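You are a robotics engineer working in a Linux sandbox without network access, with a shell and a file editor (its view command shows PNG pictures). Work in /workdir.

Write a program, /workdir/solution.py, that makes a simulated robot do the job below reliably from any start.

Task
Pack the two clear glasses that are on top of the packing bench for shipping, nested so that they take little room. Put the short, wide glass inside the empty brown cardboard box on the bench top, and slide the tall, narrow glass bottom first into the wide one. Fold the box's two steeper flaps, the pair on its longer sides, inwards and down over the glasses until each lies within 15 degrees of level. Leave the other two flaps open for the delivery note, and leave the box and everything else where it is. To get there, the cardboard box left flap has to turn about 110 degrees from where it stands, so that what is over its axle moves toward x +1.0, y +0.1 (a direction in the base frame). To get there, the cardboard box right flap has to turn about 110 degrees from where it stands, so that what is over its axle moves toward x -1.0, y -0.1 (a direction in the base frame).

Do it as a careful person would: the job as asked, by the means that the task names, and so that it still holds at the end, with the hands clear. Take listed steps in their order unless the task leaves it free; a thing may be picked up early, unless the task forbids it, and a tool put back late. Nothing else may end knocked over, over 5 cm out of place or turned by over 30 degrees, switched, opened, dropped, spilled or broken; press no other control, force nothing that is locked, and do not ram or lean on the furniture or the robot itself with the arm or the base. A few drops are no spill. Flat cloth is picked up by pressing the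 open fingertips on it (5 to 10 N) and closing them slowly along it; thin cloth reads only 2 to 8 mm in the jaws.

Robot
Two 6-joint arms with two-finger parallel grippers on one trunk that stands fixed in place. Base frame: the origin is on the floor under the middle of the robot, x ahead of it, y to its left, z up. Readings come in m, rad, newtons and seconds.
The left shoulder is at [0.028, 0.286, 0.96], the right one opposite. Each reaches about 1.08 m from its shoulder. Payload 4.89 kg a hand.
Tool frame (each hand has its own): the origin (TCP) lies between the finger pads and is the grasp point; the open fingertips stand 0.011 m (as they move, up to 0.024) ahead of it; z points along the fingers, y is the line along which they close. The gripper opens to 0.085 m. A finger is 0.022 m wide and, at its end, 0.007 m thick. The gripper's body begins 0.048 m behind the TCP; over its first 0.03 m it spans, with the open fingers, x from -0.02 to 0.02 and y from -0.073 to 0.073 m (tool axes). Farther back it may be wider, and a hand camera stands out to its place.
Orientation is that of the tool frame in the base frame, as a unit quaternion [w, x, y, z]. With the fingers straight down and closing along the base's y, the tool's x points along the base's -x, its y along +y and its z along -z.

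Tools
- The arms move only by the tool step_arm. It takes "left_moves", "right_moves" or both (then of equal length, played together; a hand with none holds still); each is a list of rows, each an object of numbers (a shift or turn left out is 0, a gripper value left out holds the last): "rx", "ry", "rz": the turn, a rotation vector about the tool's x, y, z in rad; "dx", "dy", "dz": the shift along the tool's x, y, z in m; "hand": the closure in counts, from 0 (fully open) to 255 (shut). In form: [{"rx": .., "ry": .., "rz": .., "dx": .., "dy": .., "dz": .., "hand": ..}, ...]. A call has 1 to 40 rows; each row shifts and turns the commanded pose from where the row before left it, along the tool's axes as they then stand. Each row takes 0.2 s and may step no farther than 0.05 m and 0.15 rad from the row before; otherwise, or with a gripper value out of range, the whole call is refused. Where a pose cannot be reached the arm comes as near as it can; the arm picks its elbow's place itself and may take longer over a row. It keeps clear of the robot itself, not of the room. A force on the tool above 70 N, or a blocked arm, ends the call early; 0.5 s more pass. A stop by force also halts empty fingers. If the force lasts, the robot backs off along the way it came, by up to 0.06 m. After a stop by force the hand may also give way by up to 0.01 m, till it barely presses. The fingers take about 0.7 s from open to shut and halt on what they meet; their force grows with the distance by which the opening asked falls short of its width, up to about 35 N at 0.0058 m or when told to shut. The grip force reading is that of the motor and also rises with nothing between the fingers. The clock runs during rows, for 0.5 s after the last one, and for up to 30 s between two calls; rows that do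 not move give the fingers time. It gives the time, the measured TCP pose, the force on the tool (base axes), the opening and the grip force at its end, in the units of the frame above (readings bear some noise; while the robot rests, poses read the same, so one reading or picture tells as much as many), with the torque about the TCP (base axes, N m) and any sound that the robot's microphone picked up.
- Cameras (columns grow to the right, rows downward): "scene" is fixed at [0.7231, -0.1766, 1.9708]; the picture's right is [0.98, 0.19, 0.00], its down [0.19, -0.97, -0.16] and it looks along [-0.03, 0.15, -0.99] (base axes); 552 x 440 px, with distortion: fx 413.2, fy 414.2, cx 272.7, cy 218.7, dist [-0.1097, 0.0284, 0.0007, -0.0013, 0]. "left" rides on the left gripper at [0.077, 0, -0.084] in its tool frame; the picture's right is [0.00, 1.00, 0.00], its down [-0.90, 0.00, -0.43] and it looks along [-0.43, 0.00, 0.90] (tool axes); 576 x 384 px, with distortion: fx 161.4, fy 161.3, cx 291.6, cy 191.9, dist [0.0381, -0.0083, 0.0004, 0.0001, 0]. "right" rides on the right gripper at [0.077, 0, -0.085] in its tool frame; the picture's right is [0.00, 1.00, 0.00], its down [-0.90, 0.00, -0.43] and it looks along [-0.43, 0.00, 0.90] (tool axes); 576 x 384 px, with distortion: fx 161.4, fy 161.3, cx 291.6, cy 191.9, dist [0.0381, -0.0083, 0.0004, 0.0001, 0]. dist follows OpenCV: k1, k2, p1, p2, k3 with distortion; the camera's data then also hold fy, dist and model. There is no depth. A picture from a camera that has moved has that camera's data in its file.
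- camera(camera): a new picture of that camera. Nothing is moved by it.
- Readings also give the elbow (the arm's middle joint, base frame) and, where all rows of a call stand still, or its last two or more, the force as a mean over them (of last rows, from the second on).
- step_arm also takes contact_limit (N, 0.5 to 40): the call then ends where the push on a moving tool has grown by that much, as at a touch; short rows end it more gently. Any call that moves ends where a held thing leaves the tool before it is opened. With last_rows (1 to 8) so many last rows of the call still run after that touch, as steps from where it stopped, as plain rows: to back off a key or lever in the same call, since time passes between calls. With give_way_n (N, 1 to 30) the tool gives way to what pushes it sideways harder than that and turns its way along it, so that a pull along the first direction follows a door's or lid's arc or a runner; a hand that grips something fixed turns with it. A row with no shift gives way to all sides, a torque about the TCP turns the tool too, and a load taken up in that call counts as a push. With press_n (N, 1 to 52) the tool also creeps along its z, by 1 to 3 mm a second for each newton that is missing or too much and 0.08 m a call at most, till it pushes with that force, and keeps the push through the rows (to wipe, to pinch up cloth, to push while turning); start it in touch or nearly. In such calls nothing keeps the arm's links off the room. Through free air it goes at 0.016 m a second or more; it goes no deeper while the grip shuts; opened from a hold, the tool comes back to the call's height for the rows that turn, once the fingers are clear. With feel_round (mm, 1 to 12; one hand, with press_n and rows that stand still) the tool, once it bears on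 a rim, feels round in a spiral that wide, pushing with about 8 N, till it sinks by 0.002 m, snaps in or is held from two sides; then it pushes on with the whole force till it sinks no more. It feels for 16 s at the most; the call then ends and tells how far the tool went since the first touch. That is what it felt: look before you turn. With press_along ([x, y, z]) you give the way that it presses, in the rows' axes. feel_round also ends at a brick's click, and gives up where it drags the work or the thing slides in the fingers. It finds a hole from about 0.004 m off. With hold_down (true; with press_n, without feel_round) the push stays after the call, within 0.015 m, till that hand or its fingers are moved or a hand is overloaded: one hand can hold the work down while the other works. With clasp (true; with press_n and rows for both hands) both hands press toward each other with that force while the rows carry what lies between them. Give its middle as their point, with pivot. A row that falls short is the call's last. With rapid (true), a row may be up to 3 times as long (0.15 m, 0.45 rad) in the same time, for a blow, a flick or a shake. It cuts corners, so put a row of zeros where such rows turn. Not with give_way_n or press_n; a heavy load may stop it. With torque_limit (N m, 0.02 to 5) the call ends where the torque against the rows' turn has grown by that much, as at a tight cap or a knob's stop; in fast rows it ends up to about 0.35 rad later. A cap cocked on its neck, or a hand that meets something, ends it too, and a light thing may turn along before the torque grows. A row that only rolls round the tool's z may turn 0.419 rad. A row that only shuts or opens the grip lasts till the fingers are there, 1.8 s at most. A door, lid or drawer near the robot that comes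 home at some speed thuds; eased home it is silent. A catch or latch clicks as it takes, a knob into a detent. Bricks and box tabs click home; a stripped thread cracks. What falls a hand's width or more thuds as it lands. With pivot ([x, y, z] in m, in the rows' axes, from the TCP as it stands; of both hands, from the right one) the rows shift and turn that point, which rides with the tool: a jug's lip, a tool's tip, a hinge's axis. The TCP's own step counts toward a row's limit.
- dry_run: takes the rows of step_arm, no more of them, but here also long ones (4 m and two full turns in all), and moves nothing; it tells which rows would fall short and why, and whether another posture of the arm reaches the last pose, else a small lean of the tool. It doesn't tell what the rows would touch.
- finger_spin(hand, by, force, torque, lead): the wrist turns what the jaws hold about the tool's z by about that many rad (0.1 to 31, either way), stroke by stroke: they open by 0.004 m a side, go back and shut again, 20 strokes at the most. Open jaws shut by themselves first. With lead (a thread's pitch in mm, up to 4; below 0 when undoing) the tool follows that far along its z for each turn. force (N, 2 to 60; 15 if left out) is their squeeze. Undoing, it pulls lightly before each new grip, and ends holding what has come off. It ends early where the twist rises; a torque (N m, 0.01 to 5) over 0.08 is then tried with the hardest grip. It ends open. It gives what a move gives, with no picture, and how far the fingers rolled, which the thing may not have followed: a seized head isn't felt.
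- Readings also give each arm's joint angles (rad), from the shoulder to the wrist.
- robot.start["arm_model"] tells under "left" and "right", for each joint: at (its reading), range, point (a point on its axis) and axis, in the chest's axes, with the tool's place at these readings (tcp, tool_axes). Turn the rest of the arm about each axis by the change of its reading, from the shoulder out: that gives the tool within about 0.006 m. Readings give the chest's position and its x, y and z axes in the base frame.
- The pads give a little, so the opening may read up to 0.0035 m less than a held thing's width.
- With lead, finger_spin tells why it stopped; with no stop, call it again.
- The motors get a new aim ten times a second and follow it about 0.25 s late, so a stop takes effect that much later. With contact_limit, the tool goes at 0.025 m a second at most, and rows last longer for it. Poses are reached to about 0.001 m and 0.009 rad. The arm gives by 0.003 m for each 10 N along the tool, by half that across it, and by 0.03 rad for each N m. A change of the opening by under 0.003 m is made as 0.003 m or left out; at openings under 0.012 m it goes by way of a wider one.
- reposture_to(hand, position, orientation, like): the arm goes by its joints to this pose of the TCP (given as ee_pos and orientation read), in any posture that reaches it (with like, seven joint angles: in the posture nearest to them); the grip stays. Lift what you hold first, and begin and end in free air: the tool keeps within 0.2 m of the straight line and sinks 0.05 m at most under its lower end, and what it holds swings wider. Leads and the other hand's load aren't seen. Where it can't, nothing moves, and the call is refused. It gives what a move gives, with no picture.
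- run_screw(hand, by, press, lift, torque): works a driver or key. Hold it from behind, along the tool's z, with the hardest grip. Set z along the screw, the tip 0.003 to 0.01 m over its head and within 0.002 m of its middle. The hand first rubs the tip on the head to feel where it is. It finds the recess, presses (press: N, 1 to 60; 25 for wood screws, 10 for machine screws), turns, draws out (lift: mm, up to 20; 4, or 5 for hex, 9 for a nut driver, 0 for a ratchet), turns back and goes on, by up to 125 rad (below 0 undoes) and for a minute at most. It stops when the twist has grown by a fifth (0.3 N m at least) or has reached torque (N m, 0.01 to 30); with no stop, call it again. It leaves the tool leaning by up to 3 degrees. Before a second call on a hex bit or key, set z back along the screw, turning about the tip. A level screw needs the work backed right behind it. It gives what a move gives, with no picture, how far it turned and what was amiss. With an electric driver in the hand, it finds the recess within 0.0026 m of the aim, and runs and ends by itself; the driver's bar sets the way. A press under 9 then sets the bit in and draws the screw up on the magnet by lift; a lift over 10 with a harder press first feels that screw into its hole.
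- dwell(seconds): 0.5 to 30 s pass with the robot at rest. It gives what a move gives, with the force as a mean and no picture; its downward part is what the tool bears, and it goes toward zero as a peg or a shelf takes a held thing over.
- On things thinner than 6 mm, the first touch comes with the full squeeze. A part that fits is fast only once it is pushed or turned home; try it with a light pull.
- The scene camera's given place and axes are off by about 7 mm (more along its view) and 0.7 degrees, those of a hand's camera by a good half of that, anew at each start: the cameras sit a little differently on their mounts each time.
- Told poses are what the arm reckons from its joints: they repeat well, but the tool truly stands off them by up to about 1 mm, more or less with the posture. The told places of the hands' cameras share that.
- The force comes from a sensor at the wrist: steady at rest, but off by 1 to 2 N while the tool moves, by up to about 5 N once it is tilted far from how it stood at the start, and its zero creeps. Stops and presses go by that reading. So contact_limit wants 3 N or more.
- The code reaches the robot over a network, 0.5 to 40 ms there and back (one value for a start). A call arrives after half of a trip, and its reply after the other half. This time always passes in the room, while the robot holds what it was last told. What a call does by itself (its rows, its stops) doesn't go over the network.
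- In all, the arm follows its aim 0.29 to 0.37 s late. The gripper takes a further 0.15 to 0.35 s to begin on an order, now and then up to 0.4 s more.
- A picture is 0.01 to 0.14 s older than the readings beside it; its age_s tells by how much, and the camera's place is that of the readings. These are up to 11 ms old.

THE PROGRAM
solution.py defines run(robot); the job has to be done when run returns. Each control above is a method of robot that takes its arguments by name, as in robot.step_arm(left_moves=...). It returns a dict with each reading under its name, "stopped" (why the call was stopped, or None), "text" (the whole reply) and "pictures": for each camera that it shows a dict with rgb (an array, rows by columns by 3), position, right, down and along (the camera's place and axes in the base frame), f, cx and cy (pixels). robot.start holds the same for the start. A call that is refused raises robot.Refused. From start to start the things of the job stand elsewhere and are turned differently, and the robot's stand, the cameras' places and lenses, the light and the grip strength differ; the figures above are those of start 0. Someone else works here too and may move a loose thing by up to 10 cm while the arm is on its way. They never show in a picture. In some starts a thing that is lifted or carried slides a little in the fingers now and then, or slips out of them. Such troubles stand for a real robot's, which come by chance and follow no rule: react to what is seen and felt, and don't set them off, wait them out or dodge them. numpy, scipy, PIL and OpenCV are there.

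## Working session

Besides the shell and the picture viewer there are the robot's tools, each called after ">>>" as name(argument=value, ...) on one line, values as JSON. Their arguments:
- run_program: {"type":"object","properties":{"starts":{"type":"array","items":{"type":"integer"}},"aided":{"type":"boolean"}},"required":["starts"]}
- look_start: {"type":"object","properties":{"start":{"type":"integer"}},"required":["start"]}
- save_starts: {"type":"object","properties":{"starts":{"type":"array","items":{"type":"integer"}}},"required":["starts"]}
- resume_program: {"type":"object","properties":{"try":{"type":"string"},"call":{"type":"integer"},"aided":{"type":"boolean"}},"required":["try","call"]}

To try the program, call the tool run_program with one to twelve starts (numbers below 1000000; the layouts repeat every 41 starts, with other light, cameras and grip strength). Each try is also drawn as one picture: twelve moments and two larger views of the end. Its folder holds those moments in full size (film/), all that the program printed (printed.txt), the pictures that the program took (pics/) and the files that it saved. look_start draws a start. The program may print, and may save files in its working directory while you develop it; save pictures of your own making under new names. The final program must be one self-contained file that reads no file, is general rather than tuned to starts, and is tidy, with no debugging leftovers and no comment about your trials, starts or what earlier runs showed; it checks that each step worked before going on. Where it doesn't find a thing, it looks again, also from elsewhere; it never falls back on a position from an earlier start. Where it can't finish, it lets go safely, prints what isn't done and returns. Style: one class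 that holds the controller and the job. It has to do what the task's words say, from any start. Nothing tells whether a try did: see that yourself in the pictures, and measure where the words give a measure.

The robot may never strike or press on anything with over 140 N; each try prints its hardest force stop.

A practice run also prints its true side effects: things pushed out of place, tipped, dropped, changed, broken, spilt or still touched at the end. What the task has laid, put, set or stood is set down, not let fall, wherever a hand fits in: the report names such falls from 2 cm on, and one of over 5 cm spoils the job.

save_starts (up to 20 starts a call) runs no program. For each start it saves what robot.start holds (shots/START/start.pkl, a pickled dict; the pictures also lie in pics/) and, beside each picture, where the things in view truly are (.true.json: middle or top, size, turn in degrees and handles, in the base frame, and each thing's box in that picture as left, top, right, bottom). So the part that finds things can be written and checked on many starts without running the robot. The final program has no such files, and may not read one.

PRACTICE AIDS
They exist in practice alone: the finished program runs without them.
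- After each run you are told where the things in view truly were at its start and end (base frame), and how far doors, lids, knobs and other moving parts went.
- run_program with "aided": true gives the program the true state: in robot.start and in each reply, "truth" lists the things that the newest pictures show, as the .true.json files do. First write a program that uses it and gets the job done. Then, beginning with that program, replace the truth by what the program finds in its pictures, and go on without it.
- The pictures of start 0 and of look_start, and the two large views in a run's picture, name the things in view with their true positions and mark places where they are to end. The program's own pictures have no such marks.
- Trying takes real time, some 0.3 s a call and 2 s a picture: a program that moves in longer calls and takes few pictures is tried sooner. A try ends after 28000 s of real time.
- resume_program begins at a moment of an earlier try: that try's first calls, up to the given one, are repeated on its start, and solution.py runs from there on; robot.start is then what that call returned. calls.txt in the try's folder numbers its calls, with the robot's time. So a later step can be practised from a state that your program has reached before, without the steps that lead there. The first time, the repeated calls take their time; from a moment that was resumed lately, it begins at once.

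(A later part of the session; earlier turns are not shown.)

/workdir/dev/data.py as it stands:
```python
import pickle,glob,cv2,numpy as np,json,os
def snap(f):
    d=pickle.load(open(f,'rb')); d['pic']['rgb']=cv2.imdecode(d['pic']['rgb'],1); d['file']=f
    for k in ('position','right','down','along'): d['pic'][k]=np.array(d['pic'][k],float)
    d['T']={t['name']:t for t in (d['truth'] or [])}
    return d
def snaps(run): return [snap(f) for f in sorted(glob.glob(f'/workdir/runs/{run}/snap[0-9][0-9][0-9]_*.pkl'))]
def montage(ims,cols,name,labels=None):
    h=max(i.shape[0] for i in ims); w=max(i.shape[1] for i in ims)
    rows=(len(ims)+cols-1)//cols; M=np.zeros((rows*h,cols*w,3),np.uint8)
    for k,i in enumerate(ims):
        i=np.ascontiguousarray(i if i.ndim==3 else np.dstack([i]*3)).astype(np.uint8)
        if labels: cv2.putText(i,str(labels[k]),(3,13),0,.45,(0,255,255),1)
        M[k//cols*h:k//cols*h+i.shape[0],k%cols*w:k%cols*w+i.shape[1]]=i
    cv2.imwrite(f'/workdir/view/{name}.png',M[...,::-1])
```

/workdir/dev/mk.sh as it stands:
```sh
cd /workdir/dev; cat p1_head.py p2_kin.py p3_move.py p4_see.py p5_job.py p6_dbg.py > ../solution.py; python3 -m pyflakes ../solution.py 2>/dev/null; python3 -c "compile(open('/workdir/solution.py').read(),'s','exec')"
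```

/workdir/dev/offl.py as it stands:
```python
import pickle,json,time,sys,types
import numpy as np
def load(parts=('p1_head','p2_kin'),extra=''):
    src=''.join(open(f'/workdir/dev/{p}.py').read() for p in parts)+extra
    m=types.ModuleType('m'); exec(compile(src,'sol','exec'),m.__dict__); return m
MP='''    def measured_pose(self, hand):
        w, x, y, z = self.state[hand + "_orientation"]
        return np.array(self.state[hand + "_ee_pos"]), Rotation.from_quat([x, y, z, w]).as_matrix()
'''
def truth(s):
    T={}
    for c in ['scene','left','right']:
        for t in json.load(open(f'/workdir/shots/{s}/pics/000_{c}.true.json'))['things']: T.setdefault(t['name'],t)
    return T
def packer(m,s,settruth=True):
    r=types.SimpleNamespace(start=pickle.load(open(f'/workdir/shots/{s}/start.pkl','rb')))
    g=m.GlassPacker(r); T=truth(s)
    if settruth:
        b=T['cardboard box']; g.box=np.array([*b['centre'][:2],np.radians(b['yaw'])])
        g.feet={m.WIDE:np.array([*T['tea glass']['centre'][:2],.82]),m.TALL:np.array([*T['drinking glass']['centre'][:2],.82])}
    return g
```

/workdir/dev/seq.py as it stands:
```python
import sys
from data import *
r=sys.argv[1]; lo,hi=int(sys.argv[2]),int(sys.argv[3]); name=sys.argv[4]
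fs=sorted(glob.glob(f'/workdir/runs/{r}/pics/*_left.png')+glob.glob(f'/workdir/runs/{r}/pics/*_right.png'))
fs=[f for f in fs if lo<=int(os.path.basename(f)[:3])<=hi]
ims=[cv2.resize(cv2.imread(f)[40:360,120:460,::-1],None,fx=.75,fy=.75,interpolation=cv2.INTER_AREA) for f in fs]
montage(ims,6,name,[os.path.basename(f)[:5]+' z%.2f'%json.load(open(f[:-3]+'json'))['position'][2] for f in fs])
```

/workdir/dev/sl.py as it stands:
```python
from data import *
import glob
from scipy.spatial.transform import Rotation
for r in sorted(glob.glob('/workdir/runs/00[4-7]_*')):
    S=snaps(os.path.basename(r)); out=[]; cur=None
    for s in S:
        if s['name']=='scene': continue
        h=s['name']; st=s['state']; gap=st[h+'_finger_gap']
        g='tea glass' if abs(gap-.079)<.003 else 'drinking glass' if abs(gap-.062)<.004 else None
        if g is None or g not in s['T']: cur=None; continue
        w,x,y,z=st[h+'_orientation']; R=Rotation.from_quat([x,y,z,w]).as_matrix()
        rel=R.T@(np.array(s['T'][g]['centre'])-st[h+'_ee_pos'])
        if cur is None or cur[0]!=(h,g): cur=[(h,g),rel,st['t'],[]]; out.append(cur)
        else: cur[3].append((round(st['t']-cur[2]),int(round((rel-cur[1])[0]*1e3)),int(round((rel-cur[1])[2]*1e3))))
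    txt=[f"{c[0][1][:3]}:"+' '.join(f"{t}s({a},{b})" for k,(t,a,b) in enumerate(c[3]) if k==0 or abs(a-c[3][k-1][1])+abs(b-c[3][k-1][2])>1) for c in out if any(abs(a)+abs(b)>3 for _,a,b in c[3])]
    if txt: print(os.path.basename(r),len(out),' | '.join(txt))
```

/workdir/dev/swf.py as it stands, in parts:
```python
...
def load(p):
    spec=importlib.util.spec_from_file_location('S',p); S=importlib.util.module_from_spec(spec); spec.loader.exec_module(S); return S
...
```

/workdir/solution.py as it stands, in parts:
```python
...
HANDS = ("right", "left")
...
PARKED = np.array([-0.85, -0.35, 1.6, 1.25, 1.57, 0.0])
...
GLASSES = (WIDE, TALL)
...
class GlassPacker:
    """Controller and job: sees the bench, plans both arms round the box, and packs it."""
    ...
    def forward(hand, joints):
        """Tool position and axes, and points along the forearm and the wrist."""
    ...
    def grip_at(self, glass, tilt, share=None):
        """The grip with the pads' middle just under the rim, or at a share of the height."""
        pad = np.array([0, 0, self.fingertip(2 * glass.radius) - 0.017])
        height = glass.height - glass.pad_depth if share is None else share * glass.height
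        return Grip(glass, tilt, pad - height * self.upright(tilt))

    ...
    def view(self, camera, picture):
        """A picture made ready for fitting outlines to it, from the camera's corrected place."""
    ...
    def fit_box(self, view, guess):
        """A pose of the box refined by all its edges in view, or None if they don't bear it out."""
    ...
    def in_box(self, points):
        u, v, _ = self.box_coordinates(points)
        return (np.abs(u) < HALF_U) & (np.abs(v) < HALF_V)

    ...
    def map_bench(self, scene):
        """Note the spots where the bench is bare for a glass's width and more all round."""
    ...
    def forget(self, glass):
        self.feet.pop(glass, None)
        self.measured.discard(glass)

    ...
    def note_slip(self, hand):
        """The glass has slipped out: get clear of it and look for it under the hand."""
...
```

>>> run_program(starts=[246,287,328,369,251,279,282,217,218,219,220,221])

```text
start 246: the program ran to its end; ended at 247 s after 125 calls; force stops 0; side effects: none; picture: runs/030_start246/film.png
truly, at the start (base frame, m): tea glass middle [0.998, -0.206, 0.866], turned -99.0 degrees; cardboard box middle [0.879, 0.043, 0.906], turned 4.0 degrees; drinking glass middle [0.876, -0.28, 0.879], turned -41.0 degrees; cardboard box left flap middle [0.751, 0.035, 1.048], turned to 25.0 degrees (shut -90.0, open 60.0); cardboard box right flap middle [1.007, 0.051, 1.048], turned to 25.0 degrees (shut -90.0, open 60.0)
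truly, at the end (base frame, m): cardboard box middle [0.879, 0.043, 0.906], turned 4.0 degrees; cardboard box left flap middle [0.838, 0.041, 0.993], turned to -89.3 degrees (shut -90.0, open 60.0); cardboard box right flap middle [0.92, 0.046, 0.996], turned to -86.9 degrees (shut -90.0, open 60.0)
truly, parts that move: cardboard box left flap turns from -90 (shut) to 60 (open) degrees: 25 at the start, -89.3 to 25.1 on the way, -89.3 at the end; cardboard box right flap turns from -90 (shut) to 60 (open) degrees: 25 at the start, -86.9 to 25.1 on the way, -86.9 at the end; cardboard box front flap turns from -90 (shut) to 60 (open) degrees: 60 at the start, 60 to 60 on the way, 60 at the end; cardboard box back flap turns from -90 (shut) to 60 (open) degrees: 60 at the start, 60 to 60 on the way, 60 at the end; hire remotes drawer slides from 0 (shut) to 312 (open) mm: 0 at the start, 0 to 0 on the way, 0 at the end; brackets drawer slides from 0 (shut) to 312 (open) mm: 0 at the start, 0 to 0 on the way, 0 at the end; bag sealer arm turns from 36 (shut) to 0 (open) degrees: 36 at the start, 36 to 36 on the way, 36 at the end
Done: the glasses are nested in the box and both steep flaps lie level.

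start 287: the program ran to its end; ended at 239 s after 117 calls; force stops 0; side effects: none; picture: runs/030_start287/film.png
truly, at the start (base frame, m): tea glass middle [0.998, -0.206, 0.866], turned -99.0 degrees; cardboard box middle [0.879, 0.043, 0.906], turned 4.0 degrees; drinking glass middle [0.876, -0.28, 0.879], turned -41.0 degrees; cardboard box left flap middle [0.751, 0.035, 1.048], turned to 25.0 degrees (shut -90.0, open 60.0); cardboard box right flap middle [1.007, 0.051, 1.048], turned to 25.0 degrees (shut -90.0, open 60.0); cardboard box front flap middle [0.89, -0.131, 1.027], turned to 60.0 degrees (shut -90.0, open 60.0)
truly, at the end (base frame, m): cardboard box middle [0.879, 0.043, 0.906], turned 4.0 degrees; cardboard box left flap middle [0.838, 0.04, 0.993], turned to -90.0 degrees (shut -90.0, open 60.0); cardboard box right flap middle [0.92, 0.046, 0.995], turned to -87.9 degrees (shut -90.0, open 60.0)
truly, parts that move: cardboard box left flap turns from -90 (shut) to 60 (open) degrees: 25 at the start, -90 to 25 on the way, -90 at the end; cardboard box right flap turns from -90 (shut) to 60 (open) degrees: 25 at the start, -87.9 to 25.1 on the way, -87.9 at the end; cardboard box front flap turns from -90 (shut) to 60 (open) degrees: 60 at the start, 60 to 60 on the way, 60 at the end; cardboard box back flap turns from -90 (shut) to 60 (open) degrees: 60 at the start, 60 to 60 on the way, 60 at the end; hire remotes drawer slides from 0 (shut) to 312 (open) mm: 0 at the start, 0 to 0 on the way, 0 at the end; brackets drawer slides from 0 (shut) to 312 (open) mm: 0 at the start, 0 to 0 on the way, 0 at the end; bag sealer arm turns from 36 (shut) to 0 (open) degrees: 36 at the start, 36 to 36 on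 the way, 36 at the end
Done: the glasses are nested in the box and both steep flaps lie level.

start 328: the program ran to its end; ended at 226 s after 124 calls; force stops 0; side effects: none; picture: runs/030_start328/film.png
truly, at the start (base frame, m): tea glass middle [0.998, -0.206, 0.866], turned -99.0 degrees; cardboard box middle [0.879, 0.043, 0.906], turned 4.0 degrees; drinking glass middle [0.876, -0.28, 0.879], turned -41.0 degrees; cardboard box left flap middle [0.751, 0.035, 1.048], turned to 25.0 degrees (shut -90.0, open 60.0); cardboard box right flap middle [1.007, 0.051, 1.048], turned to 25.0 degrees (shut -90.0, open 60.0); cardboard box back flap middle [0.868, 0.217, 1.027], turned to 60.0 degrees (shut -90.0, open 60.0)
truly, at the end (base frame, m): cardboard box middle [0.879, 0.043, 0.906], turned 4.0 degrees; cardboard box left flap middle [0.838, 0.04, 0.993], turned to -90.0 degrees (shut -90.0, open 60.0); cardboard box right flap middle [0.92, 0.046, 0.995], turned to -87.9 degrees (shut -90.0, open 60.0)
truly, parts that move: cardboard box left flap turns from -90 (shut) to 60 (open) degrees: 25 at the start, -90 to 25 on the way, -90 at the end; cardboard box right flap turns from -90 (shut) to 60 (open) degrees: 25 at the start, -87.9 to 25.1 on the way, -87.9 at the end; cardboard box back flap turns from -90 (shut) to 60 (open) degrees: 60 at the start, 60 to 60 on the way, 60 at the end; cardboard box front flap turns from -90 (shut) to 60 (open) degrees: 60 at the start, 60 to 60 on the way, 60 at the end; hire remotes drawer slides from 0 (shut) to 312 (open) mm: 0 at the start, 0 to 0 on the way, 0 at the end; brackets drawer slides from 0 (shut) to 312 (open) mm: 0 at the start, 0 to 0 on the way, 0 at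 the end; bag sealer arm turns from 36 (shut) to 0 (open) degrees: 36 at the start, 36 to 36 on the way, 36 at the end
Done: the glasses are nested in the box and both steep flaps lie level.

start 369: the program ran to its end; ended at 222 s after 117 calls; force stops 0; side effects: none; picture: runs/030_start369/film.png
truly, at the start (base frame, m): tea glass middle [0.998, -0.206, 0.866], turned -99.0 degrees; cardboard box middle [0.879, 0.043, 0.906], turned 4.0 degrees; drinking glass middle [0.876, -0.28, 0.879], turned -41.0 degrees; cardboard box left flap middle [0.751, 0.035, 1.048], turned to 25.0 degrees (shut -90.0, open 60.0); cardboard box right flap middle [1.007, 0.051, 1.048], turned to 25.0 degrees (shut -90.0, open 60.0)
truly, at the end (base frame, m): cardboard box middle [0.879, 0.043, 0.906], turned 4.0 degrees; cardboard box left flap middle [0.838, 0.04, 0.993], turned to -90.0 degrees (shut -90.0, open 60.0); cardboard box right flap middle [0.92, 0.046, 0.995], turned to -87.9 degrees (shut -90.0, open 60.0)
truly, parts that move: cardboard box left flap turns from -90 (shut) to 60 (open) degrees: 25 at the start, -90 to 25 on the way, -90 at the end; cardboard box right flap turns from -90 (shut) to 60 (open) degrees: 25 at the start, -87.9 to 25.1 on the way, -87.9 at the end; cardboard box front flap turns from -90 (shut) to 60 (open) degrees: 60 at the start, 60 to 60 on the way, 60 at the end; cardboard box back flap turns from -90 (shut) to 60 (open) degrees: 60 at the start, 60 to 60 on the way, 60 at the end; hire remotes drawer slides from 0 (shut) to 312 (open) mm: 0 at the start, 0 to 0 on the way, 0 at the end; brackets drawer slides from 0 (shut) to 312 (open) mm: 0 at the start, 0 to 0 on the way, 0 at the end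; bag sealer arm turns from 36 (shut) to 0 (open) degrees: 36 at the start, 36 to 36 on the way, 36 at the end
Done: the glasses are nested in the box and both steep flaps lie level.

start 251: the program ran to its end; ended at 178 s after 91 calls; force stops 0; side effects: none; picture: runs/030_start251/film.png
truly, at the start (base frame, m): tea glass middle [0.835, -0.12, 0.866], turned -165.0 degrees; cardboard box middle [0.884, 0.155, 0.906], turned 179.0 degrees; drinking glass middle [0.642, -0.159, 0.879], turned 76.0 degrees; cardboard box left flap middle [1.012, 0.153, 1.048], turned to 25.0 degrees (shut -90.0, open 60.0); cardboard box right flap middle [0.756, 0.157, 1.048], turned to 25.0 degrees (shut -90.0, open 60.0)
truly, at the end (base frame, m): cardboard box middle [0.884, 0.155, 0.906], turned 179.0 degrees; cardboard box left flap middle [0.925, 0.154, 0.995], turned to -87.3 degrees (shut -90.0, open 60.0); cardboard box right flap middle [0.843, 0.156, 0.993], turned to -89.6 degrees (shut -90.0, open 60.0)
truly, parts that move: cardboard box left flap turns from -90 (shut) to 60 (open) degrees: 25 at the start, -87.3 to 25.1 on the way, -87.3 at the end; cardboard box right flap turns from -90 (shut) to 60 (open) degrees: 25 at the start, -89.6 to 25 on the way, -89.6 at the end; cardboard box back flap turns from -90 (shut) to 60 (open) degrees: 60 at the start, 60 to 60 on the way, 60 at the end; cardboard box front flap turns from -90 (shut) to 60 (open) degrees: 60 at the start, 60 to 60 on the way, 60 at the end; brackets drawer slides from 0 (shut) to 312 (open) mm: 0 at the start, 0 to 0 on the way, 0 at the end; hire remotes drawer slides from 0 (shut) to 312 (open) mm: 0 at the start, 0 to 0 on the way, 0 at the end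; bag sealer arm turns from 36 (shut) to 0 (open) degrees: 36 at the start, 36 to 36 on the way, 36 at the end
Done: the glasses are nested in the box and both steep flaps lie level.

start 279: the program ran to its end; ended at 246 s after 132 calls; force stops 0; side effects: none; picture: runs/030_start279/film.png
truly, at the start (base frame, m): tea glass middle [1.013, -0.123, 0.866], turned 28.0 degrees; cardboard box middle [0.881, 0.098, 0.906], turned -165.0 degrees; drinking glass middle [0.99, -0.304, 0.879], turned -10.0 degrees; cardboard box left flap middle [1.004, 0.131, 1.048], turned to 25.0 degrees (shut -90.0, open 60.0); cardboard box right flap middle [0.758, 0.065, 1.048], turned to 25.0 degrees (shut -90.0, open 60.0)
truly, at the end (base frame, m): cardboard box middle [0.881, 0.098, 0.906], turned -165.0 degrees; cardboard box left flap middle [0.921, 0.109, 0.996], turned to -87.0 degrees (shut -90.0, open 60.0); cardboard box right flap middle [0.841, 0.087, 0.993], turned to -89.4 degrees (shut -90.0, open 60.0)
truly, parts that move: cardboard box left flap turns from -90 (shut) to 60 (open) degrees: 25 at the start, -87 to 25.1 on the way, -87 at the end; cardboard box right flap turns from -90 (shut) to 60 (open) degrees: 25 at the start, -89.4 to 25 on the way, -89.4 at the end; cardboard box back flap turns from -90 (shut) to 60 (open) degrees: 60 at the start, 60 to 60 on the way, 60 at the end; cardboard box front flap turns from -90 (shut) to 60 (open) degrees: 60 at the start, 60 to 60 on the way, 60 at the end; brackets drawer slides from 0 (shut) to 312 (open) mm: 0 at the start, 0 to 0 on the way, 0 at the end; hire remotes drawer slides from 0 (shut) to 312 (open) mm: 0 at the start, 0 to 0 on the way, 0 at the end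; bag sealer arm turns from 36 (shut) to 0 (open) degrees: 36 at the start, 36 to 36 on the way, 36 at the end
Done: the glasses are nested in the box and both steep flaps lie level.

start 282: the program ran to its end; ended at 172 s after 96 calls; force stops 0; side effects: none; picture: runs/030_start282/film.png
truly, at the start (base frame, m): tea glass middle [0.882, -0.189, 0.866], turned -59.0 degrees; cardboard box middle [0.815, 0.01, 0.906], turned -103.0 degrees; drinking glass middle [0.674, -0.181, 0.879], turned 129.0 degrees; cardboard box left flap middle [0.844, 0.135, 1.048], turned to 25.0 degrees (shut -90.0, open 60.0); cardboard box right flap middle [0.786, -0.115, 1.048], turned to 25.0 degrees (shut -90.0, open 60.0); cardboard box front flap middle [0.645, 0.049, 1.027], turned to 60.0 degrees (shut -90.0, open 60.0)
truly, at the end (base frame, m): cardboard box middle [0.815, 0.01, 0.906], turned -103.0 degrees; cardboard box left flap middle [0.824, 0.05, 0.995], turned to -87.4 degrees (shut -90.0, open 60.0); cardboard box right flap middle [0.806, -0.03, 0.993], turned to -89.7 degrees (shut -90.0, open 60.0)
truly, parts that move: cardboard box left flap turns from -90 (shut) to 60 (open) degrees: 25 at the start, -87.4 to 25.1 on the way, -87.4 at the end; cardboard box right flap turns from -90 (shut) to 60 (open) degrees: 25 at the start, -89.7 to 25 on the way, -89.7 at the end; cardboard box front flap turns from -90 (shut) to 60 (open) degrees: 60 at the start, 60 to 60 on the way, 60 at the end; cardboard box back flap turns from -90 (shut) to 60 (open) degrees: 60 at the start, 60 to 60 on the way, 60 at the end; hire remotes drawer slides from 0 (shut) to 312 (open) mm: 0 at the start, 0 to 0 on the way, 0 at the end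; brackets drawer slides from 0 (shut) to 312 (open) mm: 0 at the start, 0 to 0 on the way, 0 at the end; bag sealer arm turns from 36 (shut) to 0 (open) degrees: 36 at the start, 36 to 36 on the way, 36 at the end
Done: the glasses are nested in the box and both steep flaps lie level.

start 217: the program ran to its end; ended at 127 s after 49 calls; force stops 0; side effects: none; picture: runs/030_start217/film.png
truly, at the start (base frame, m): tea glass middle [0.951, -0.29, 0.866], turned 85.0 degrees; cardboard box middle [0.775, 0.139, 0.906], turned 136.0 degrees; drinking glass middle [0.667, -0.303, 0.879], turned -69.0 degrees; cardboard box left flap middle [0.867, 0.051, 1.048], turned to 25.0 degrees (shut -90.0, open 60.0); cardboard box right flap middle [0.683, 0.227, 1.048], turned to 25.0 degrees (shut -90.0, open 60.0); cardboard box back flap middle [0.655, 0.013, 1.027], turned to 60.0 degrees (shut -90.0, open 60.0)
truly, at the end (base frame, m): tea glass middle [0.966, -0.358, 0.858], turned 29.0 degrees; cardboard box middle [0.775, 0.139, 0.906], turned 136.0 degrees; drinking glass middle [0.667, -0.303, 0.879], turned -69.0 degrees; cardboard box left flap middle [0.867, 0.051, 1.048], turned to 25.0 degrees (shut -90.0, open 60.0); cardboard box right flap middle [0.683, 0.227, 1.048], turned to 25.0 degrees (shut -90.0, open 60.0)
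truly, parts that move: cardboard box left flap turns from -90 (shut) to 60 (open) degrees: 25 at the start, 25 to 25 on the way, 25 at the end; cardboard box right flap turns from -90 (shut) to 60 (open) degrees: 25 at the start, 25 to 25 on the way, 25 at the end; cardboard box back flap turns from -90 (shut) to 60 (open) degrees: 60 at the start, 60 to 60 on the way, 60 at the end; cardboard box front flap turns from -90 (shut) to 60 (open) degrees: 60 at the start, 60 to 60 on the way, 60 at the end; hire remotes drawer slides from 0 (shut) to 312 (open) mm: 0 at the start, 0 to 0 on the way, 0 at the end; bag sealer arm turns from 36 (shut) to 0 (open) degrees: 36 at the start, 36 to 36 on the way, 36 at the end
Stopped because a glass can't be seen standing anywhere. Not done: packing the glasses, folding the near flap, folding the far flap, moving the hands clear.

start 218: the program ran to its end; ended at 161 s after 69 calls; force stops 0; side effects: none; picture: runs/030_start218/film.png
truly, at the start (base frame, m): tea glass middle [0.915, -0.114, 0.866], turned 138.0 degrees; cardboard box middle [0.82, 0.189, 0.906], turned -139.0 degrees; drinking glass middle [0.95, -0.381, 0.879], turned 151.0 degrees; cardboard box left flap middle [0.916, 0.273, 1.048], turned to 25.0 degrees (shut -90.0, open 60.0); cardboard box right flap middle [0.724, 0.105, 1.048], turned to 25.0 degrees (shut -90.0, open 60.0)
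truly, at the end (base frame, m): tea glass middle [0.825, 0.019, 0.857], turned 136.0 degrees; cardboard box middle [0.84, 0.211, 0.906], turned -130.0 degrees; drinking glass middle [0.95, -0.381, 0.879], turned 151.0 degrees; cardboard box left flap middle [0.922, 0.309, 1.048], turned to 25.3 degrees (shut -90.0, open 60.0); cardboard box right flap middle [0.757, 0.112, 1.047], turned to 26.1 degrees (shut -90.0, open 60.0)
truly, parts that move: cardboard box left flap turns from -90 (shut) to 60 (open) degrees: 25 at the start, 25 to 25.3 on the way, 25.3 at the end; cardboard box right flap turns from -90 (shut) to 60 (open) degrees: 25 at the start, 25 to 26.1 on the way, 26.1 at the end; cardboard box back flap turns from -90 (shut) to 60 (open) degrees: 60 at the start, 60 to 60 on the way, 60 at the end; cardboard box front flap turns from -90 (shut) to 60 (open) degrees: 60 at the start, 60 to 60 on the way, 60 at the end; brackets drawer slides from 0 (shut) to 312 (open) mm: 0 at the start, 0 to 0 on the way, 0 at the end; hire remotes drawer slides from 0 (shut) to 312 (open) mm: 0 at the start, 0 to 0 on the way, 0 at the end; bag sealer arm turns from 36 (shut) to 0 (open) degrees: 36 at the start, 36 to 36 on the way, 36 at the end; label printer start button slides from 0 (shut) to 3 (open) mm: -0 at the start, -0 to -0 on the way, -0 at the end
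Stopped because a glass can't be seen standing anywhere. Not done: packing the glasses, folding the near flap, folding the far flap, moving the hands clear.

start 219: the program ran to its end; ended at 128 s after 67 calls; force stops 0; side effects: none; picture: runs/030_start219/film.png
truly, at the start (base frame, m): tea glass middle [0.936, -0.234, 0.866], turned 22.0 degrees; cardboard box middle [0.818, 0.105, 0.906], turned -50.0 degrees; drinking glass middle [0.785, -0.16, 0.879], turned 151.0 degrees; cardboard box left flap middle [0.737, 0.203, 1.048], turned to 25.0 degrees (shut -90.0, open 60.0); cardboard box right flap middle [0.899, 0.007, 1.048], turned to 25.0 degrees (shut -90.0, open 60.0); cardboard box front flap middle [0.684, -0.006, 1.027], turned to 60.0 degrees (shut -90.0, open 60.0)
truly, at the end (base frame, m): cardboard box middle [0.818, 0.105, 0.906], turned -50.0 degrees; drinking glass middle [0.794, 0.074, 0.897], turned -131.0 degrees; cardboard box left flap middle [0.792, 0.137, 0.993], turned to -90.0 degrees (shut -90.0, open 60.0); cardboard box right flap middle [0.844, 0.073, 0.995], turned to -87.9 degrees (shut -90.0, open 60.0)
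truly, parts that move: cardboard box left flap turns from -90 (shut) to 60 (open) degrees: 25 at the start, -90 to 25 on the way, -90 at the end; cardboard box right flap turns from -90 (shut) to 60 (open) degrees: 25 at the start, -87.9 to 25.1 on the way, -87.9 at the end; cardboard box front flap turns from -90 (shut) to 60 (open) degrees: 60 at the start, 60 to 60 on the way, 60 at the end; cardboard box back flap turns from -90 (shut) to 60 (open) degrees: 60 at the start, 60 to 60 on the way, 60 at the end; hire remotes drawer slides from 0 (shut) to 312 (open) mm: 0 at the start, 0 to 0 on the way, 0 at the end; brackets drawer slides from 0 (shut) to 312 (open) mm: 0 at the start, 0 to 0 on the way, 0 at the end
Done: the glasses are nested in the box and both steep flaps lie level.

start 220: the program ran to its end; ended at 138 s after 76 calls; force stops 0; side effects: none; picture: runs/030_start220/film.png
truly, at the start (base frame, m): tea glass middle [0.945, -0.105, 0.866], turned 174.0 degrees; cardboard box middle [0.88, 0.127, 0.906], turned -62.0 degrees; drinking glass middle [0.844, -0.152, 0.879], turned 80.0 degrees; cardboard box left flap middle [0.82, 0.24, 1.048], turned to 25.0 degrees (shut -90.0, open 60.0); cardboard box right flap middle [0.94, 0.014, 1.048], turned to 25.0 degrees (shut -90.0, open 60.0); cardboard box front flap middle [0.726, 0.045, 1.027], turned to 60.0 degrees (shut -90.0, open 60.0)
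truly, at the end (base frame, m): cardboard box middle [0.88, 0.127, 0.906], turned -62.0 degrees; cardboard box left flap middle [0.861, 0.163, 0.993], turned to -89.6 degrees (shut -90.0, open 60.0); cardboard box right flap middle [0.899, 0.091, 0.995], turned to -87.3 degrees (shut -90.0, open 60.0)
truly, parts that move: cardboard box left flap turns from -90 (shut) to 60 (open) degrees: 25 at the start, -89.6 to 25.1 on the way, -89.6 at the end; cardboard box right flap turns from -90 (shut) to 60 (open) degrees: 25 at the start, -87.3 to 25.1 on the way, -87.3 at the end; cardboard box front flap turns from -90 (shut) to 60 (open) degrees: 60 at the start, 60 to 60 on the way, 60 at the end; cardboard box back flap turns from -90 (shut) to 60 (open) degrees: 60 at the start, 60 to 60 on the way, 60 at the end; brackets drawer slides from 0 (shut) to 312 (open) mm: 0 at the start, 0 to 0 on the way, 0 at the end; bag sealer arm turns from 36 (shut) to 0 (open) degrees: 36 at the start, 36 to 36 on the way, 36 at the end; hire remotes drawer slides from 0 (shut) to 312 (open) mm: 0 at the start, 0 to 0 on the way, 0 at the end
Done: the glasses are nested in the box and both steep flaps lie level.

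start 221: the program ran to its end; ended at 140 s after 69 calls; force stops 0; side effects: none; picture: runs/030_start221/film.png
truly, at the start (base frame, m): tea glass middle [0.984, -0.256, 0.866], turned 8.0 degrees; cardboard box middle [0.829, 0.085, 0.906], turned 107.0 degrees; drinking glass middle [0.771, -0.296, 0.879], turned 126.0 degrees; cardboard box left flap middle [0.866, -0.037, 1.048], turned to 25.0 degrees (shut -90.0, open 60.0); cardboard box right flap middle [0.792, 0.207, 1.048], turned to 25.0 degrees (shut -90.0, open 60.0); cardboard box back flap middle [0.662, 0.035, 1.027], turned to 60.0 degrees (shut -90.0, open 60.0)
truly, at the end (base frame, m): tea glass middle [0.799, 0.092, 0.872], turned -52.0 degrees; cardboard box middle [0.829, 0.085, 0.906], turned 107.0 degrees; drinking glass middle [0.799, 0.092, 0.897], turned 28.0 degrees; cardboard box left flap middle [0.841, 0.046, 0.995], turned to -87.8 degrees (shut -90.0, open 60.0); cardboard box right flap middle [0.817, 0.124, 0.993], turned to -89.9 degrees (shut -90.0, open 60.0)
truly, parts that move: cardboard box left flap turns from -90 (shut) to 60 (open) degrees: 25 at the start, -87.8 to 25.1 on the way, -87.8 at the end; cardboard box right flap turns from -90 (shut) to 60 (open) degrees: 25 at the start, -89.9 to 25 on the way, -89.9 at the end; cardboard box back flap turns from -90 (shut) to 60 (open) degrees: 60 at the start, 60 to 60 on the way, 60 at the end; cardboard box front flap turns from -90 (shut) to 60 (open) degrees: 60 at the start, 60 to 60 on the way, 60 at the end; hire remotes drawer slides from 0 (shut) to 312 (open) mm: 0 at the start, 0 to 0 on the way, 0 at the end; brackets drawer slides from 0 (shut) to 312 (open) mm: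 0 at the start, 0 to 0 on the way, 0 at the end
Done: the glasses are nested in the box and both steep flaps lie level.
```

```bash
cd /workdir/dev; cp final.py final_v030.py; python3 seq.py 030_start217 1 200 a; python3 seq.py 030_start218 1 200 b; for r in 217 218; do awk '{printf "%s:%s%s ", $1,$2,($4=="camera"?"c":"")}' ../runs/030_start$r/calls.txt; echo; ls ../runs/030_start$r/pics/*scene.png | xargs -n1 basename | cut -c1-3 | tr '\n' ' '; echo; done
```

```text
1:3.3 2:6.6 3:6.6c 4:12.6 5:12.6c 6:17.1 7:17.1c 8:25.4 9:25.4c 10:25.6c 11:27.6 12:27.6c 13:29.2 14:32.0 15:33.9 16:33.9c 17:35.9 18:38.3 19:40.0 20:41.6 21:41.6c 22:43.2 23:43.2c 24:44.4 25:44.4c 26:44.5c 27:50.5 28:50.5c 29:60.9 30:63.9 31:63.9c 32:69.4 33:69.4c 34:78.4 35:78.5c 36:81.3 37:81.3c 38:90.6 39:94.5 40:94.5c 41:100.1 42:108.9 43:108.9c 44:118.2 45:120.9 46:120.9c 47:123.5 48:123.5c 49:126.8 
000 004 009 013 032 035 042 
1:3.8 2:3.8c 3:11.7 4:11.7c 5:16.4 6:16.4c 7:21.9 8:21.9c 9:32.6 10:32.6c 11:32.7c 12:35.0 13:35.0c 14:36.7 15:39.5 16:41.5 17:41.5c 18:43.5 19:46.5 20:46.5c 21:46.5c 22:48.5 23:48.5c 24:48.5c 25:51.0 26:53.6 27:54.9 28:56.8 29:56.8c 30:64.3 31:73.1 32:73.1c 33:73.2c 34:75.3 35:75.3c 36:77.0 37:79.9 38:81.8 39:81.8c 40:83.9 41:87.2 42:88.9 43:90.8 44:90.8c 45:92.6 46:92.6c 47:94.4 48:94.4c 49:94.5c 50:99.8 51:99.8c 52:109.4 53:109.4c 54:114.9 55:114.9c 56:123.0 57:123.0c 58:125.9 59:125.9c 60:130.0 61:139.0 62:142.7 63:142.7c 64:152.0 65:154.7 66:154.7c 67:157.4 68:157.4c 69:160.9 
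000 002 007 014 026 029 041 060 063 068 
```

View /workdir/view/a.png

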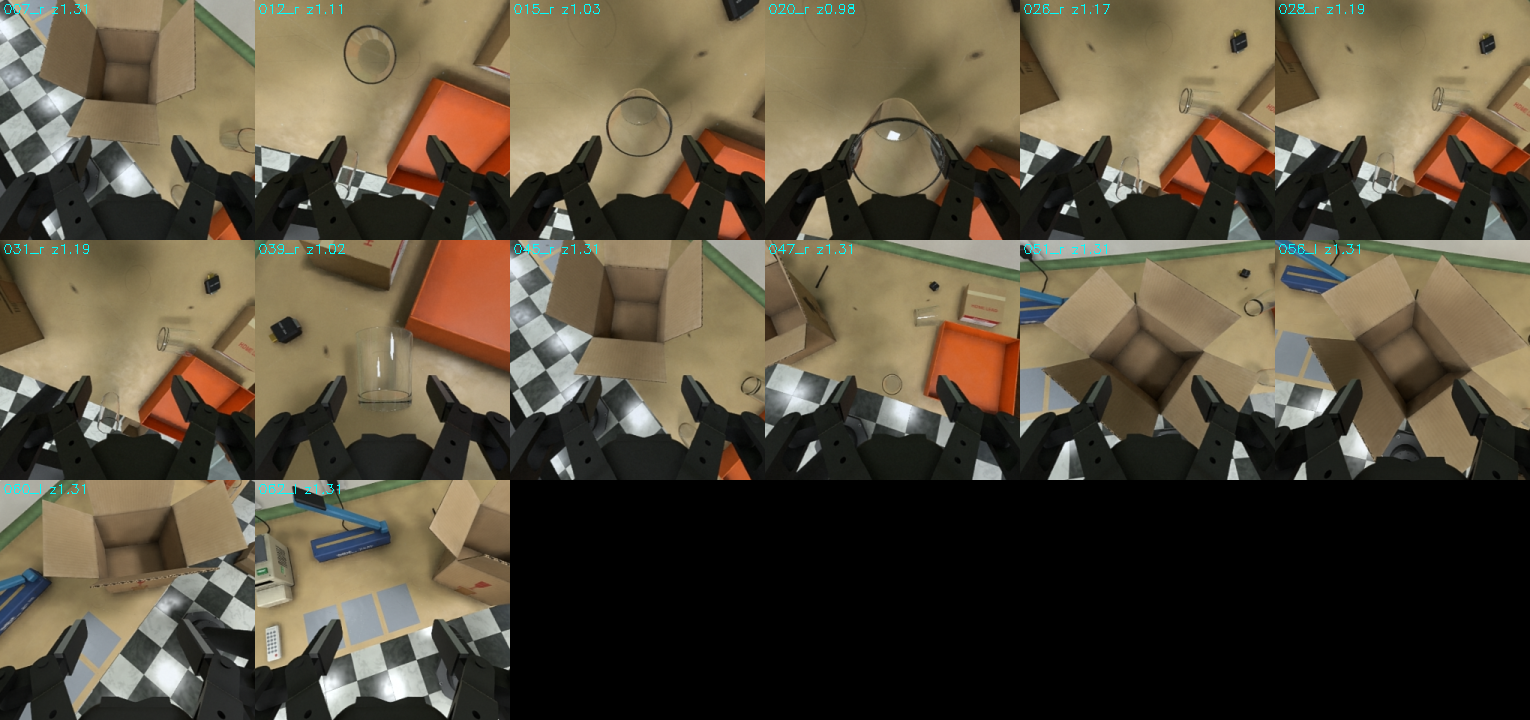

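View /workdir/view/b.png

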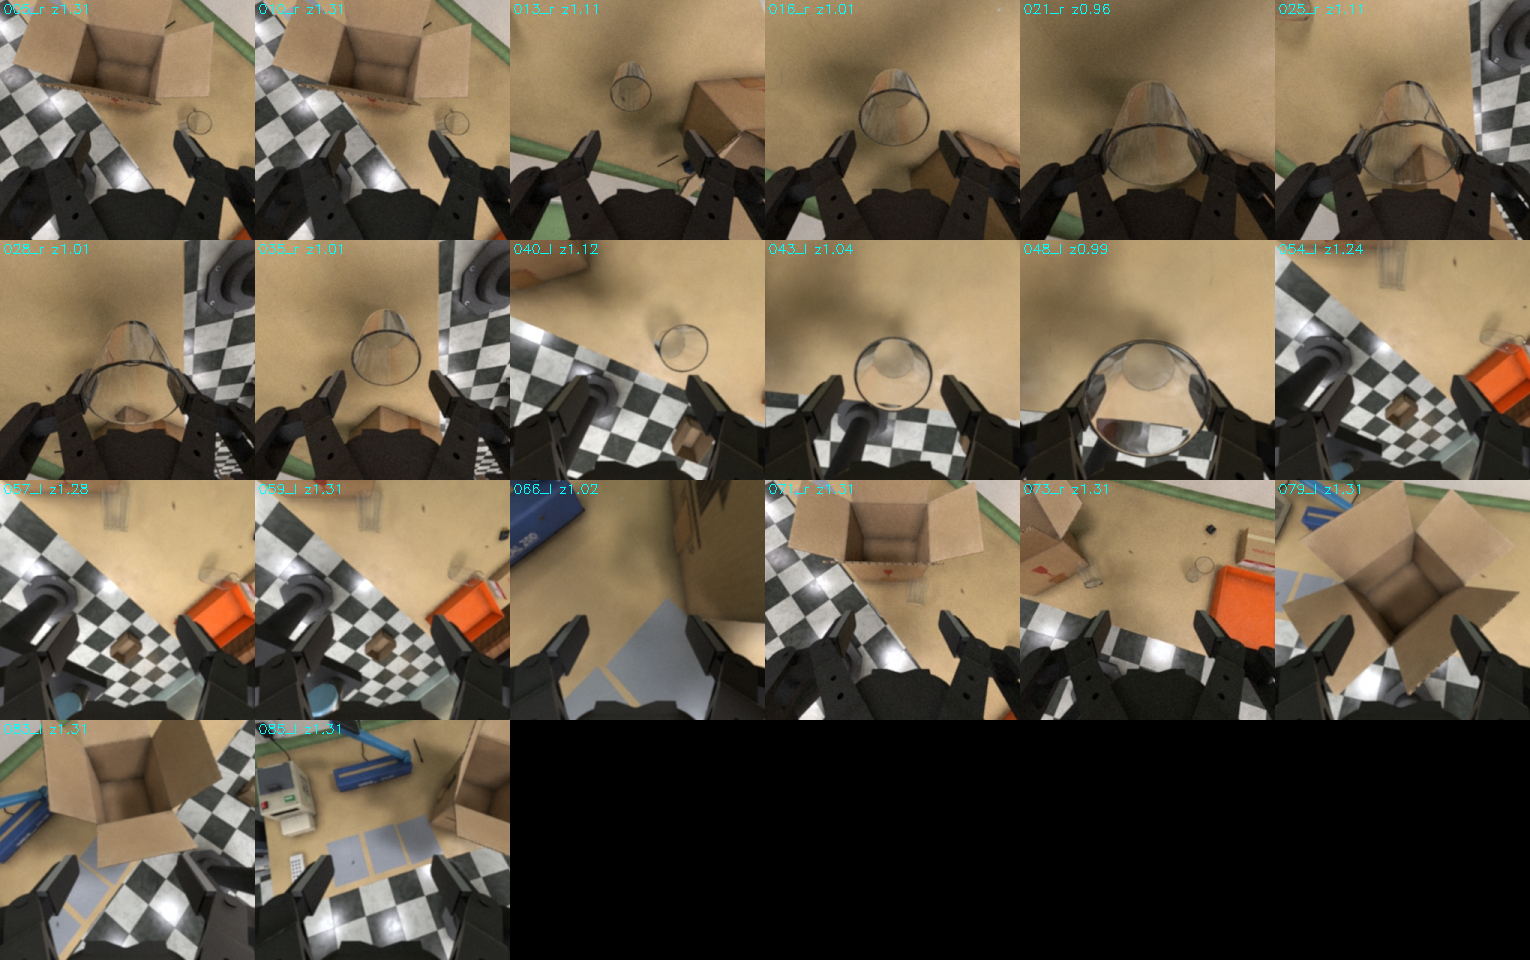

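```bash
cd /workdir/dev; wc -l rp.py sl.py ly*.py offl.py; cat rp.py | cut -c1-200 | head -30; cat lyd.py | cut -c1-220 | head -30; python3 - <<'E'
from data import *
ims=[];L=[]
for r,a,b in (('217','009','035'),('218','007','063')):
    A,B=(cv2.imread(f'/workdir/runs/030_start{r}/pics/{n}_scene.png')[...,::-1] for n in (a,b))
    D=np.log(B+12.)-np.log(A+12.); ims+=[B,np.clip(128+500*D,0,255)]; L+=[r,'diff']
montage(ims,2,'m',L)
E
```

```text
   36 rp.py
   16 sl.py
   28 ly0.py
   26 ly1.py
   39 ly2.py
   18 ly3.py
   16 ly4.py
   45 lyd.py
   21 offl.py
  245 total
from offl import *
from data import *
m=load(("p1_head","p2_kin","p3_move","p4_see","p5_job")); globals().update({k:v for k,v in m.__dict__.items() if not k.startswith('__')})
m.print=lambda *a,**k:None
np.set_printoptions(precision=1,suppress=True,linewidth=170)
NAMES={WIDE:'tea glass',TALL:'drinking glass'}
def runs(pat='00[456]*'): return sorted(os.path.basename(r) for r in glob.glob('/workdir/runs/'+pat))
def tbox(T): b=T['cardboard box']; return np.array([*b['centre'][:2],np.radians(b['yaw'])])
def berr(b,t): return np.r_[(b[:2]-t[:2])*1e3,(np.degrees(b[2]-t[2])+90)%180-90].round(1)
def tfoot(T,g): t=T[NAMES[g]]; return np.array([*t['centre'][:2],t['foot_top_z'][0]])
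def replay(r):
    """yields packer (state, truth set), snap, view, merged truth"""
    S=snaps(r); g=GlassPacker(types.SimpleNamespace(start=S[0]['state'])); T={}
    for s in S[:3][::-1]: T.update(s['T'])
    for s in S:
        T.update(s['T']); g.state=s['state']; g.aim=s['aim']; g.box=tbox(T)
        g.flaps={sd:np.radians(T.get(f'cardboard box {n} flap',{'now':25})['now']) for sd,n in ((-1,'left'),(1,'right'))}
        g.held=None if s['held'] is None else Grip(WIDE if 'wide' in s['held'][0] else TALL,*s['held'][1:])
        g.feet={k:tfoot(T,k) for k in NAMES if NAMES[k] in T and (g.held is None or g.held.glass is not k)}
        g.robot.camera=lambda camera,s=s:{'pictures':{camera:s['pic']}}
        if s is S[0]:
            b=g.fit_box(g.look('scene'),g.box); g.scene_shift=(g.box-b)*[1,1,0]
        yield g,s,g.look(s['name']),T
def report(res):
    for k in sorted(res):
        a=np.array(res[k],float); print(k,len(a),'mean',a.mean(0),'sd',a.std(0),'min',a.min(0),'max',a.max(0))
def both(script):
    import subprocess
    if len(sys.argv)==1:
        ps=[subprocess.Popen([sys.executable,sys.argv[0],str(k)],env=dict(os.environ,OMP_NUM_THREADS='1',OPENBLAS_NUM_THREADS='1')) for k in (0,1)]; [p.wait() for p in ps]
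from data import *
from offl import load
import re,types
def dataset():
    D=[]
    for r in sorted(glob.glob('/workdir/runs/01[34]_*')):
        heads=[]
        for l in open(r+'/log.txt'):
            m=re.match(r'DBG laid (\d+) (\w+ glass) \[(.*?)\]',l)
            if m: heads.append((int(m[1]),float(m[3].split(',')[2])))
        if not heads:
            n=0
            for l in open(r+'/log.txt'):
                m=re.match(r'DBG   look (\d+)',l)
                if m: n=int(m[1])
                m=re.match(r'laid \[(.*?)\]',l)
                if m: heads.append((n,float(m[1].split()[2])))
        S=snaps(os.path.basename(r))
        for n,h in heads:
            for k in (n-1,n,n+1,n+2):
                if k>len(S): continue
                s=S[k-1]
                for name in ('tea glass','drinking glass'):
                    t=s['T'].get(name)
                    if t and t['centre'][2]<(.862 if name[0]=='t' else .855) and s['held'] is None:
                        y=np.radians(t['yaw']+90); y+=np.pi*(np.cos(y-h)<0)
                        if abs(np.sin(y-h))>.3: y=h
                        D.append(dict(s=s,name=name,pose=np.r_[t['centre'][:2],y],kind=['after','scene','pause','hover'][k-n+1],run=os.path.basename(r),k=k))
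    return D
def setup(m,s):
```

View /workdir/view/m.png

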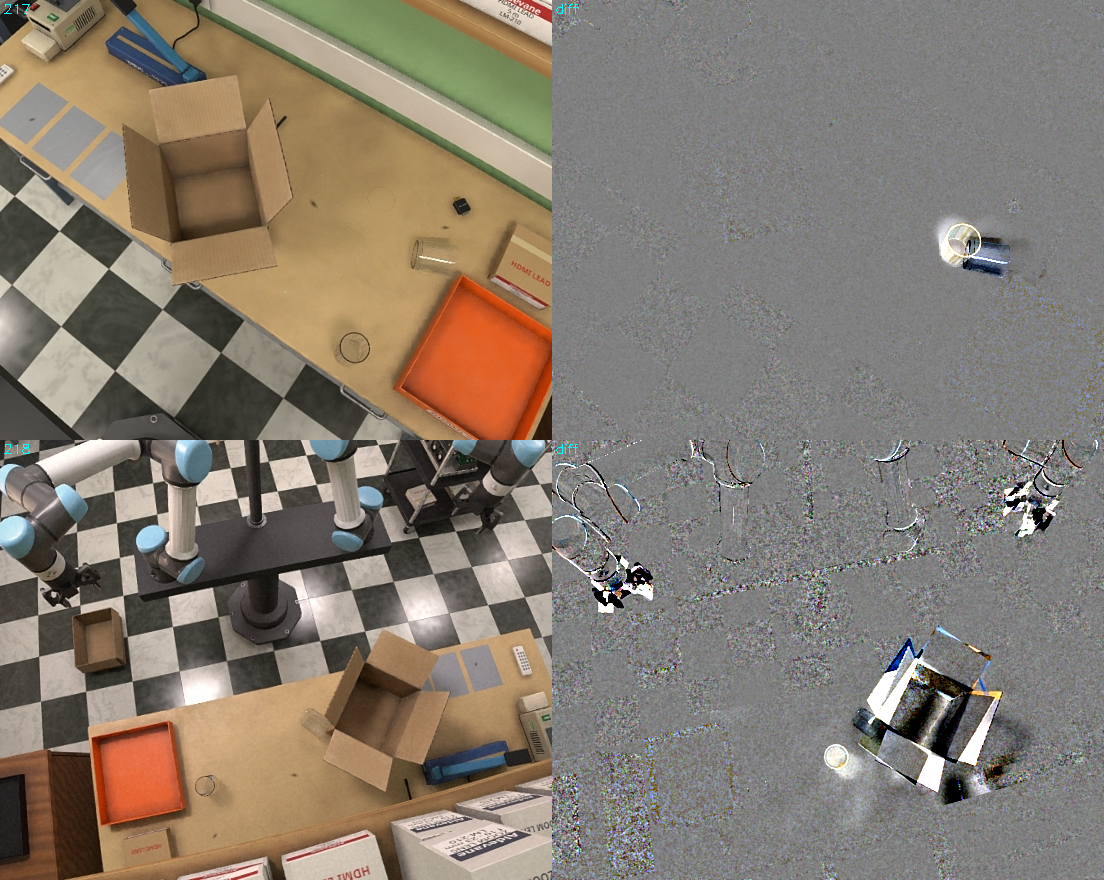

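```bash
cd /workdir/dev; cat > p7_resume.py <<'E'


def run(robot):
    """Resume just after a slip: restore what the program knew, then go on with the job."""
    import json
    folder, number, box, hand, name, feet = SETUP
    g = GlassPacker(robot)
    g.box = np.array([*box[:2], (np.radians(box[2]) + np.pi / 2) % np.pi - np.pi / 2])
    pic = json.load(open(f'/workdir/runs/{folder}/pics/{number}_scene.json'))
    pic['rgb'] = cv2.imread(f'/workdir/runs/{folder}/pics/{number}_scene.png')[..., ::-1].copy()
    for k in ('position', 'right', 'down', 'along'): pic[k] = np.array(pic[k], float)
    aim = dict(g.aim); g.aim = {h: g.forward(h, PARKED)[:2] for h in HANDS}
    g.scene_shift = (g.box - g.fit_box(g.view('scene', pic), g.box)) * [1, 1, 0]
    g.first_scene = g.view('scene', pic)
    g.feet = {G: np.array(f) for G, f in zip(GLASSES, feet)}
    g.map_bench(g.first_scene); g.aim = aim
    glass = GLASSES[name]; g.forget(glass)
    for G, f in g.feet.items():
        if g.in_box(f): g.boxed.add(G); g.measured.add(G)
    g.held = g.grip_at(glass, np.arccos(-g.aim[hand][1][2, 2]))
    g.state = dict(g.state); g.state.setdefault('pictures', {})
    for h in HANDS:
        if h not in g.state['pictures']: g.state['pictures'][h] = robot.camera(camera=h)['pictures'][h]
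    g.locate_box = lambda: g.note_slip(hand)
    g.run()
E
cat > mkr.sh <<'E'
cd /workdir/dev; sh mk.sh; cat p7_resume.py >> ../solution.py
case $1 in
217) echo "SETUP=('030_start217','009',(.775,.139,136),'right',0,([.951,-.29,.82],[.667,-.303,.82]))";;
218) echo "SETUP=('030_start218','007',(.82,.189,-139),'left',0,([.915,-.114,.82],[.95,-.381,.82]))";;
*) echo "SETUP=$1";;
esac >> ../solution.py
E
sh mkr.sh 217; sed -n 30,45p lyd.py | cut -c1-200
```

```text
def setup(m,s):
    g=m.GlassPacker.__new__(m.GlassPacker)
    g.state=s['state']; g.aim=s['aim']; e=s['est']; g.box=e['box']; g.flaps=dict(e['flaps']); g.mount=dict(e['mount']); g.scene_shift=e['shift']
    g.feet={x:e['feet'][x.name] for x in m.GLASSES if x.name in e['feet']}; g.random=np.random.default_rng(0); g.held=None; g.held_pose=None; g.measured=set()
    g.calibrate=lambda v:None
    return g,g.view(s['name'],s['pic'])
if __name__=='__main__':
    D=dataset(); print(len(D)); 
    m=load(('p1_head','p2_kin','p3_move','p4_see'))
    ims=[]
    for d in D:
        if d['kind']!='scene': continue
        g,v=setup(m,d['s']); x,y=g.project(v,np.r_[d['pose'][:2],.852]); x,y=int(x),int(y)
        im=cv2.copyMakeBorder(d['s']['pic']['rgb'],40,40,40,40,0)[y:y+80,x:x+80]
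        ims.append(cv2.resize(im,None,fx=2.4,fy=2.4,interpolation=cv2.INTER_CUBIC))
    montage(ims,7,'m')
```

>>> resume_program(try="030_start217", call=18, aided=true)

```text
start 217: the program ran to its end; ended at 103 s after 28 calls; force stops 0; side effects: none; picture: runs/031_start217/film.png
truly, at the start (base frame, m): tea glass middle [0.951, -0.29, 0.866], turned 85.0 degrees; cardboard box middle [0.775, 0.139, 0.906], turned 136.0 degrees; drinking glass middle [0.667, -0.303, 0.879], turned -69.0 degrees; cardboard box left flap middle [0.867, 0.051, 1.048], turned to 25.0 degrees (shut -90.0, open 60.0); cardboard box right flap middle [0.683, 0.227, 1.048], turned to 25.0 degrees (shut -90.0, open 60.0); cardboard box back flap middle [0.655, 0.013, 1.027], turned to 60.0 degrees (shut -90.0, open 60.0)
truly, at the end (base frame, m): tea glass middle [0.966, -0.358, 0.858], turned 29.0 degrees; cardboard box middle [0.775, 0.139, 0.906], turned 136.0 degrees; drinking glass middle [0.667, -0.303, 0.879], turned -69.0 degrees; cardboard box left flap middle [0.867, 0.051, 1.048], turned to 25.0 degrees (shut -90.0, open 60.0); cardboard box right flap middle [0.683, 0.227, 1.048], turned to 25.0 degrees (shut -90.0, open 60.0)
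truly, parts that move: cardboard box left flap turns from -90 (shut) to 60 (open) degrees: 25 at the start, 25 to 25 on the way, 25 at the end; cardboard box right flap turns from -90 (shut) to 60 (open) degrees: 25 at the start, 25 to 25 on the way, 25 at the end; cardboard box back flap turns from -90 (shut) to 60 (open) degrees: 60 at the start, 60 to 60 on the way, 60 at the end; cardboard box front flap turns from -90 (shut) to 60 (open) degrees: 60 at the start, 60 to 60 on the way, 60 at the end; hire remotes drawer slides from 0 (shut) to 312 (open) mm: 0 at the start, 0 to 0 on the way, 0 at the end; bag sealer arm turns from 36 (shut) to 0 (open) degrees: 36 at the start, 36 to 36 on the way, 36 at the end
DBG LOST short wide glass [ 0.89943071 -0.22510995  0.97665528]
DBG LOST sight short wide glass
Stopped because a glass can't be seen standing anywhere. Not done: packing the glasses, folding the near flap, folding the far flap, moving
```

```bash
cd /workdir; grep -v "send\|   box \|route" runs/031_start217/log.txt | cut -c1-130 | head -24
```

```text
DBG LOST short wide glass [ 0.89943071 -0.22510995  0.97665528]
DBG   look 1 right measure<note_slip
DBG    glass right short 0.02 0.02 [ 0.8868 -0.2193  0.82  ]
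DBG   look 2 right measure<note_slip
DBG    glass right short 0.02 0.02 [ 0.8861 -0.2213  0.82  ]
DBG   look 3 right measure<note_slip
DBG   look 4 scene measure<note_slip
DBG    glass right short 0.02 0.02 [ 0.8856 -0.2215  0.82  ]
DBG    glass scene short 0.12 0.23 [ 0.9157 -0.2712  0.82  ]
DBG    glass right short 0.12 0.14 [ 0.8435 -0.3365  0.82  ]
DBG LOST sight short wide glass
DBG   look 5 scene tour<locate_glasses
DBG    glass scene short 0.28 0.3 [1.1023 0.4853 0.82  ]
DBG   look 6 right tour<locate_glasses
DBG    glass right short 0.28 0.34 [ 0.7618 -0.2887  0.82  ]
DBG   look 7 right tour<locate_glasses
DBG    glass right short 0.28 0.31 [ 0.6413 -0.5656  0.82  ]
DBG   look 8 right tour<locate_glasses
DBG    glass right short 0.28 0.38 [ 0.9287 -0.2587  0.82  ]
DBG   look 9 left tour<locate_glasses
DBG    glass left short 0.28 0.41 [ 0.9294 -0.2593  0.82  ]
DBG   look 10 left tour<locate_glasses
DBG    glass left short 0.28 0.32 [ 0.7629 -0.3264  0.82  ]
DBG   look 11 left tour<locate_glasses
```

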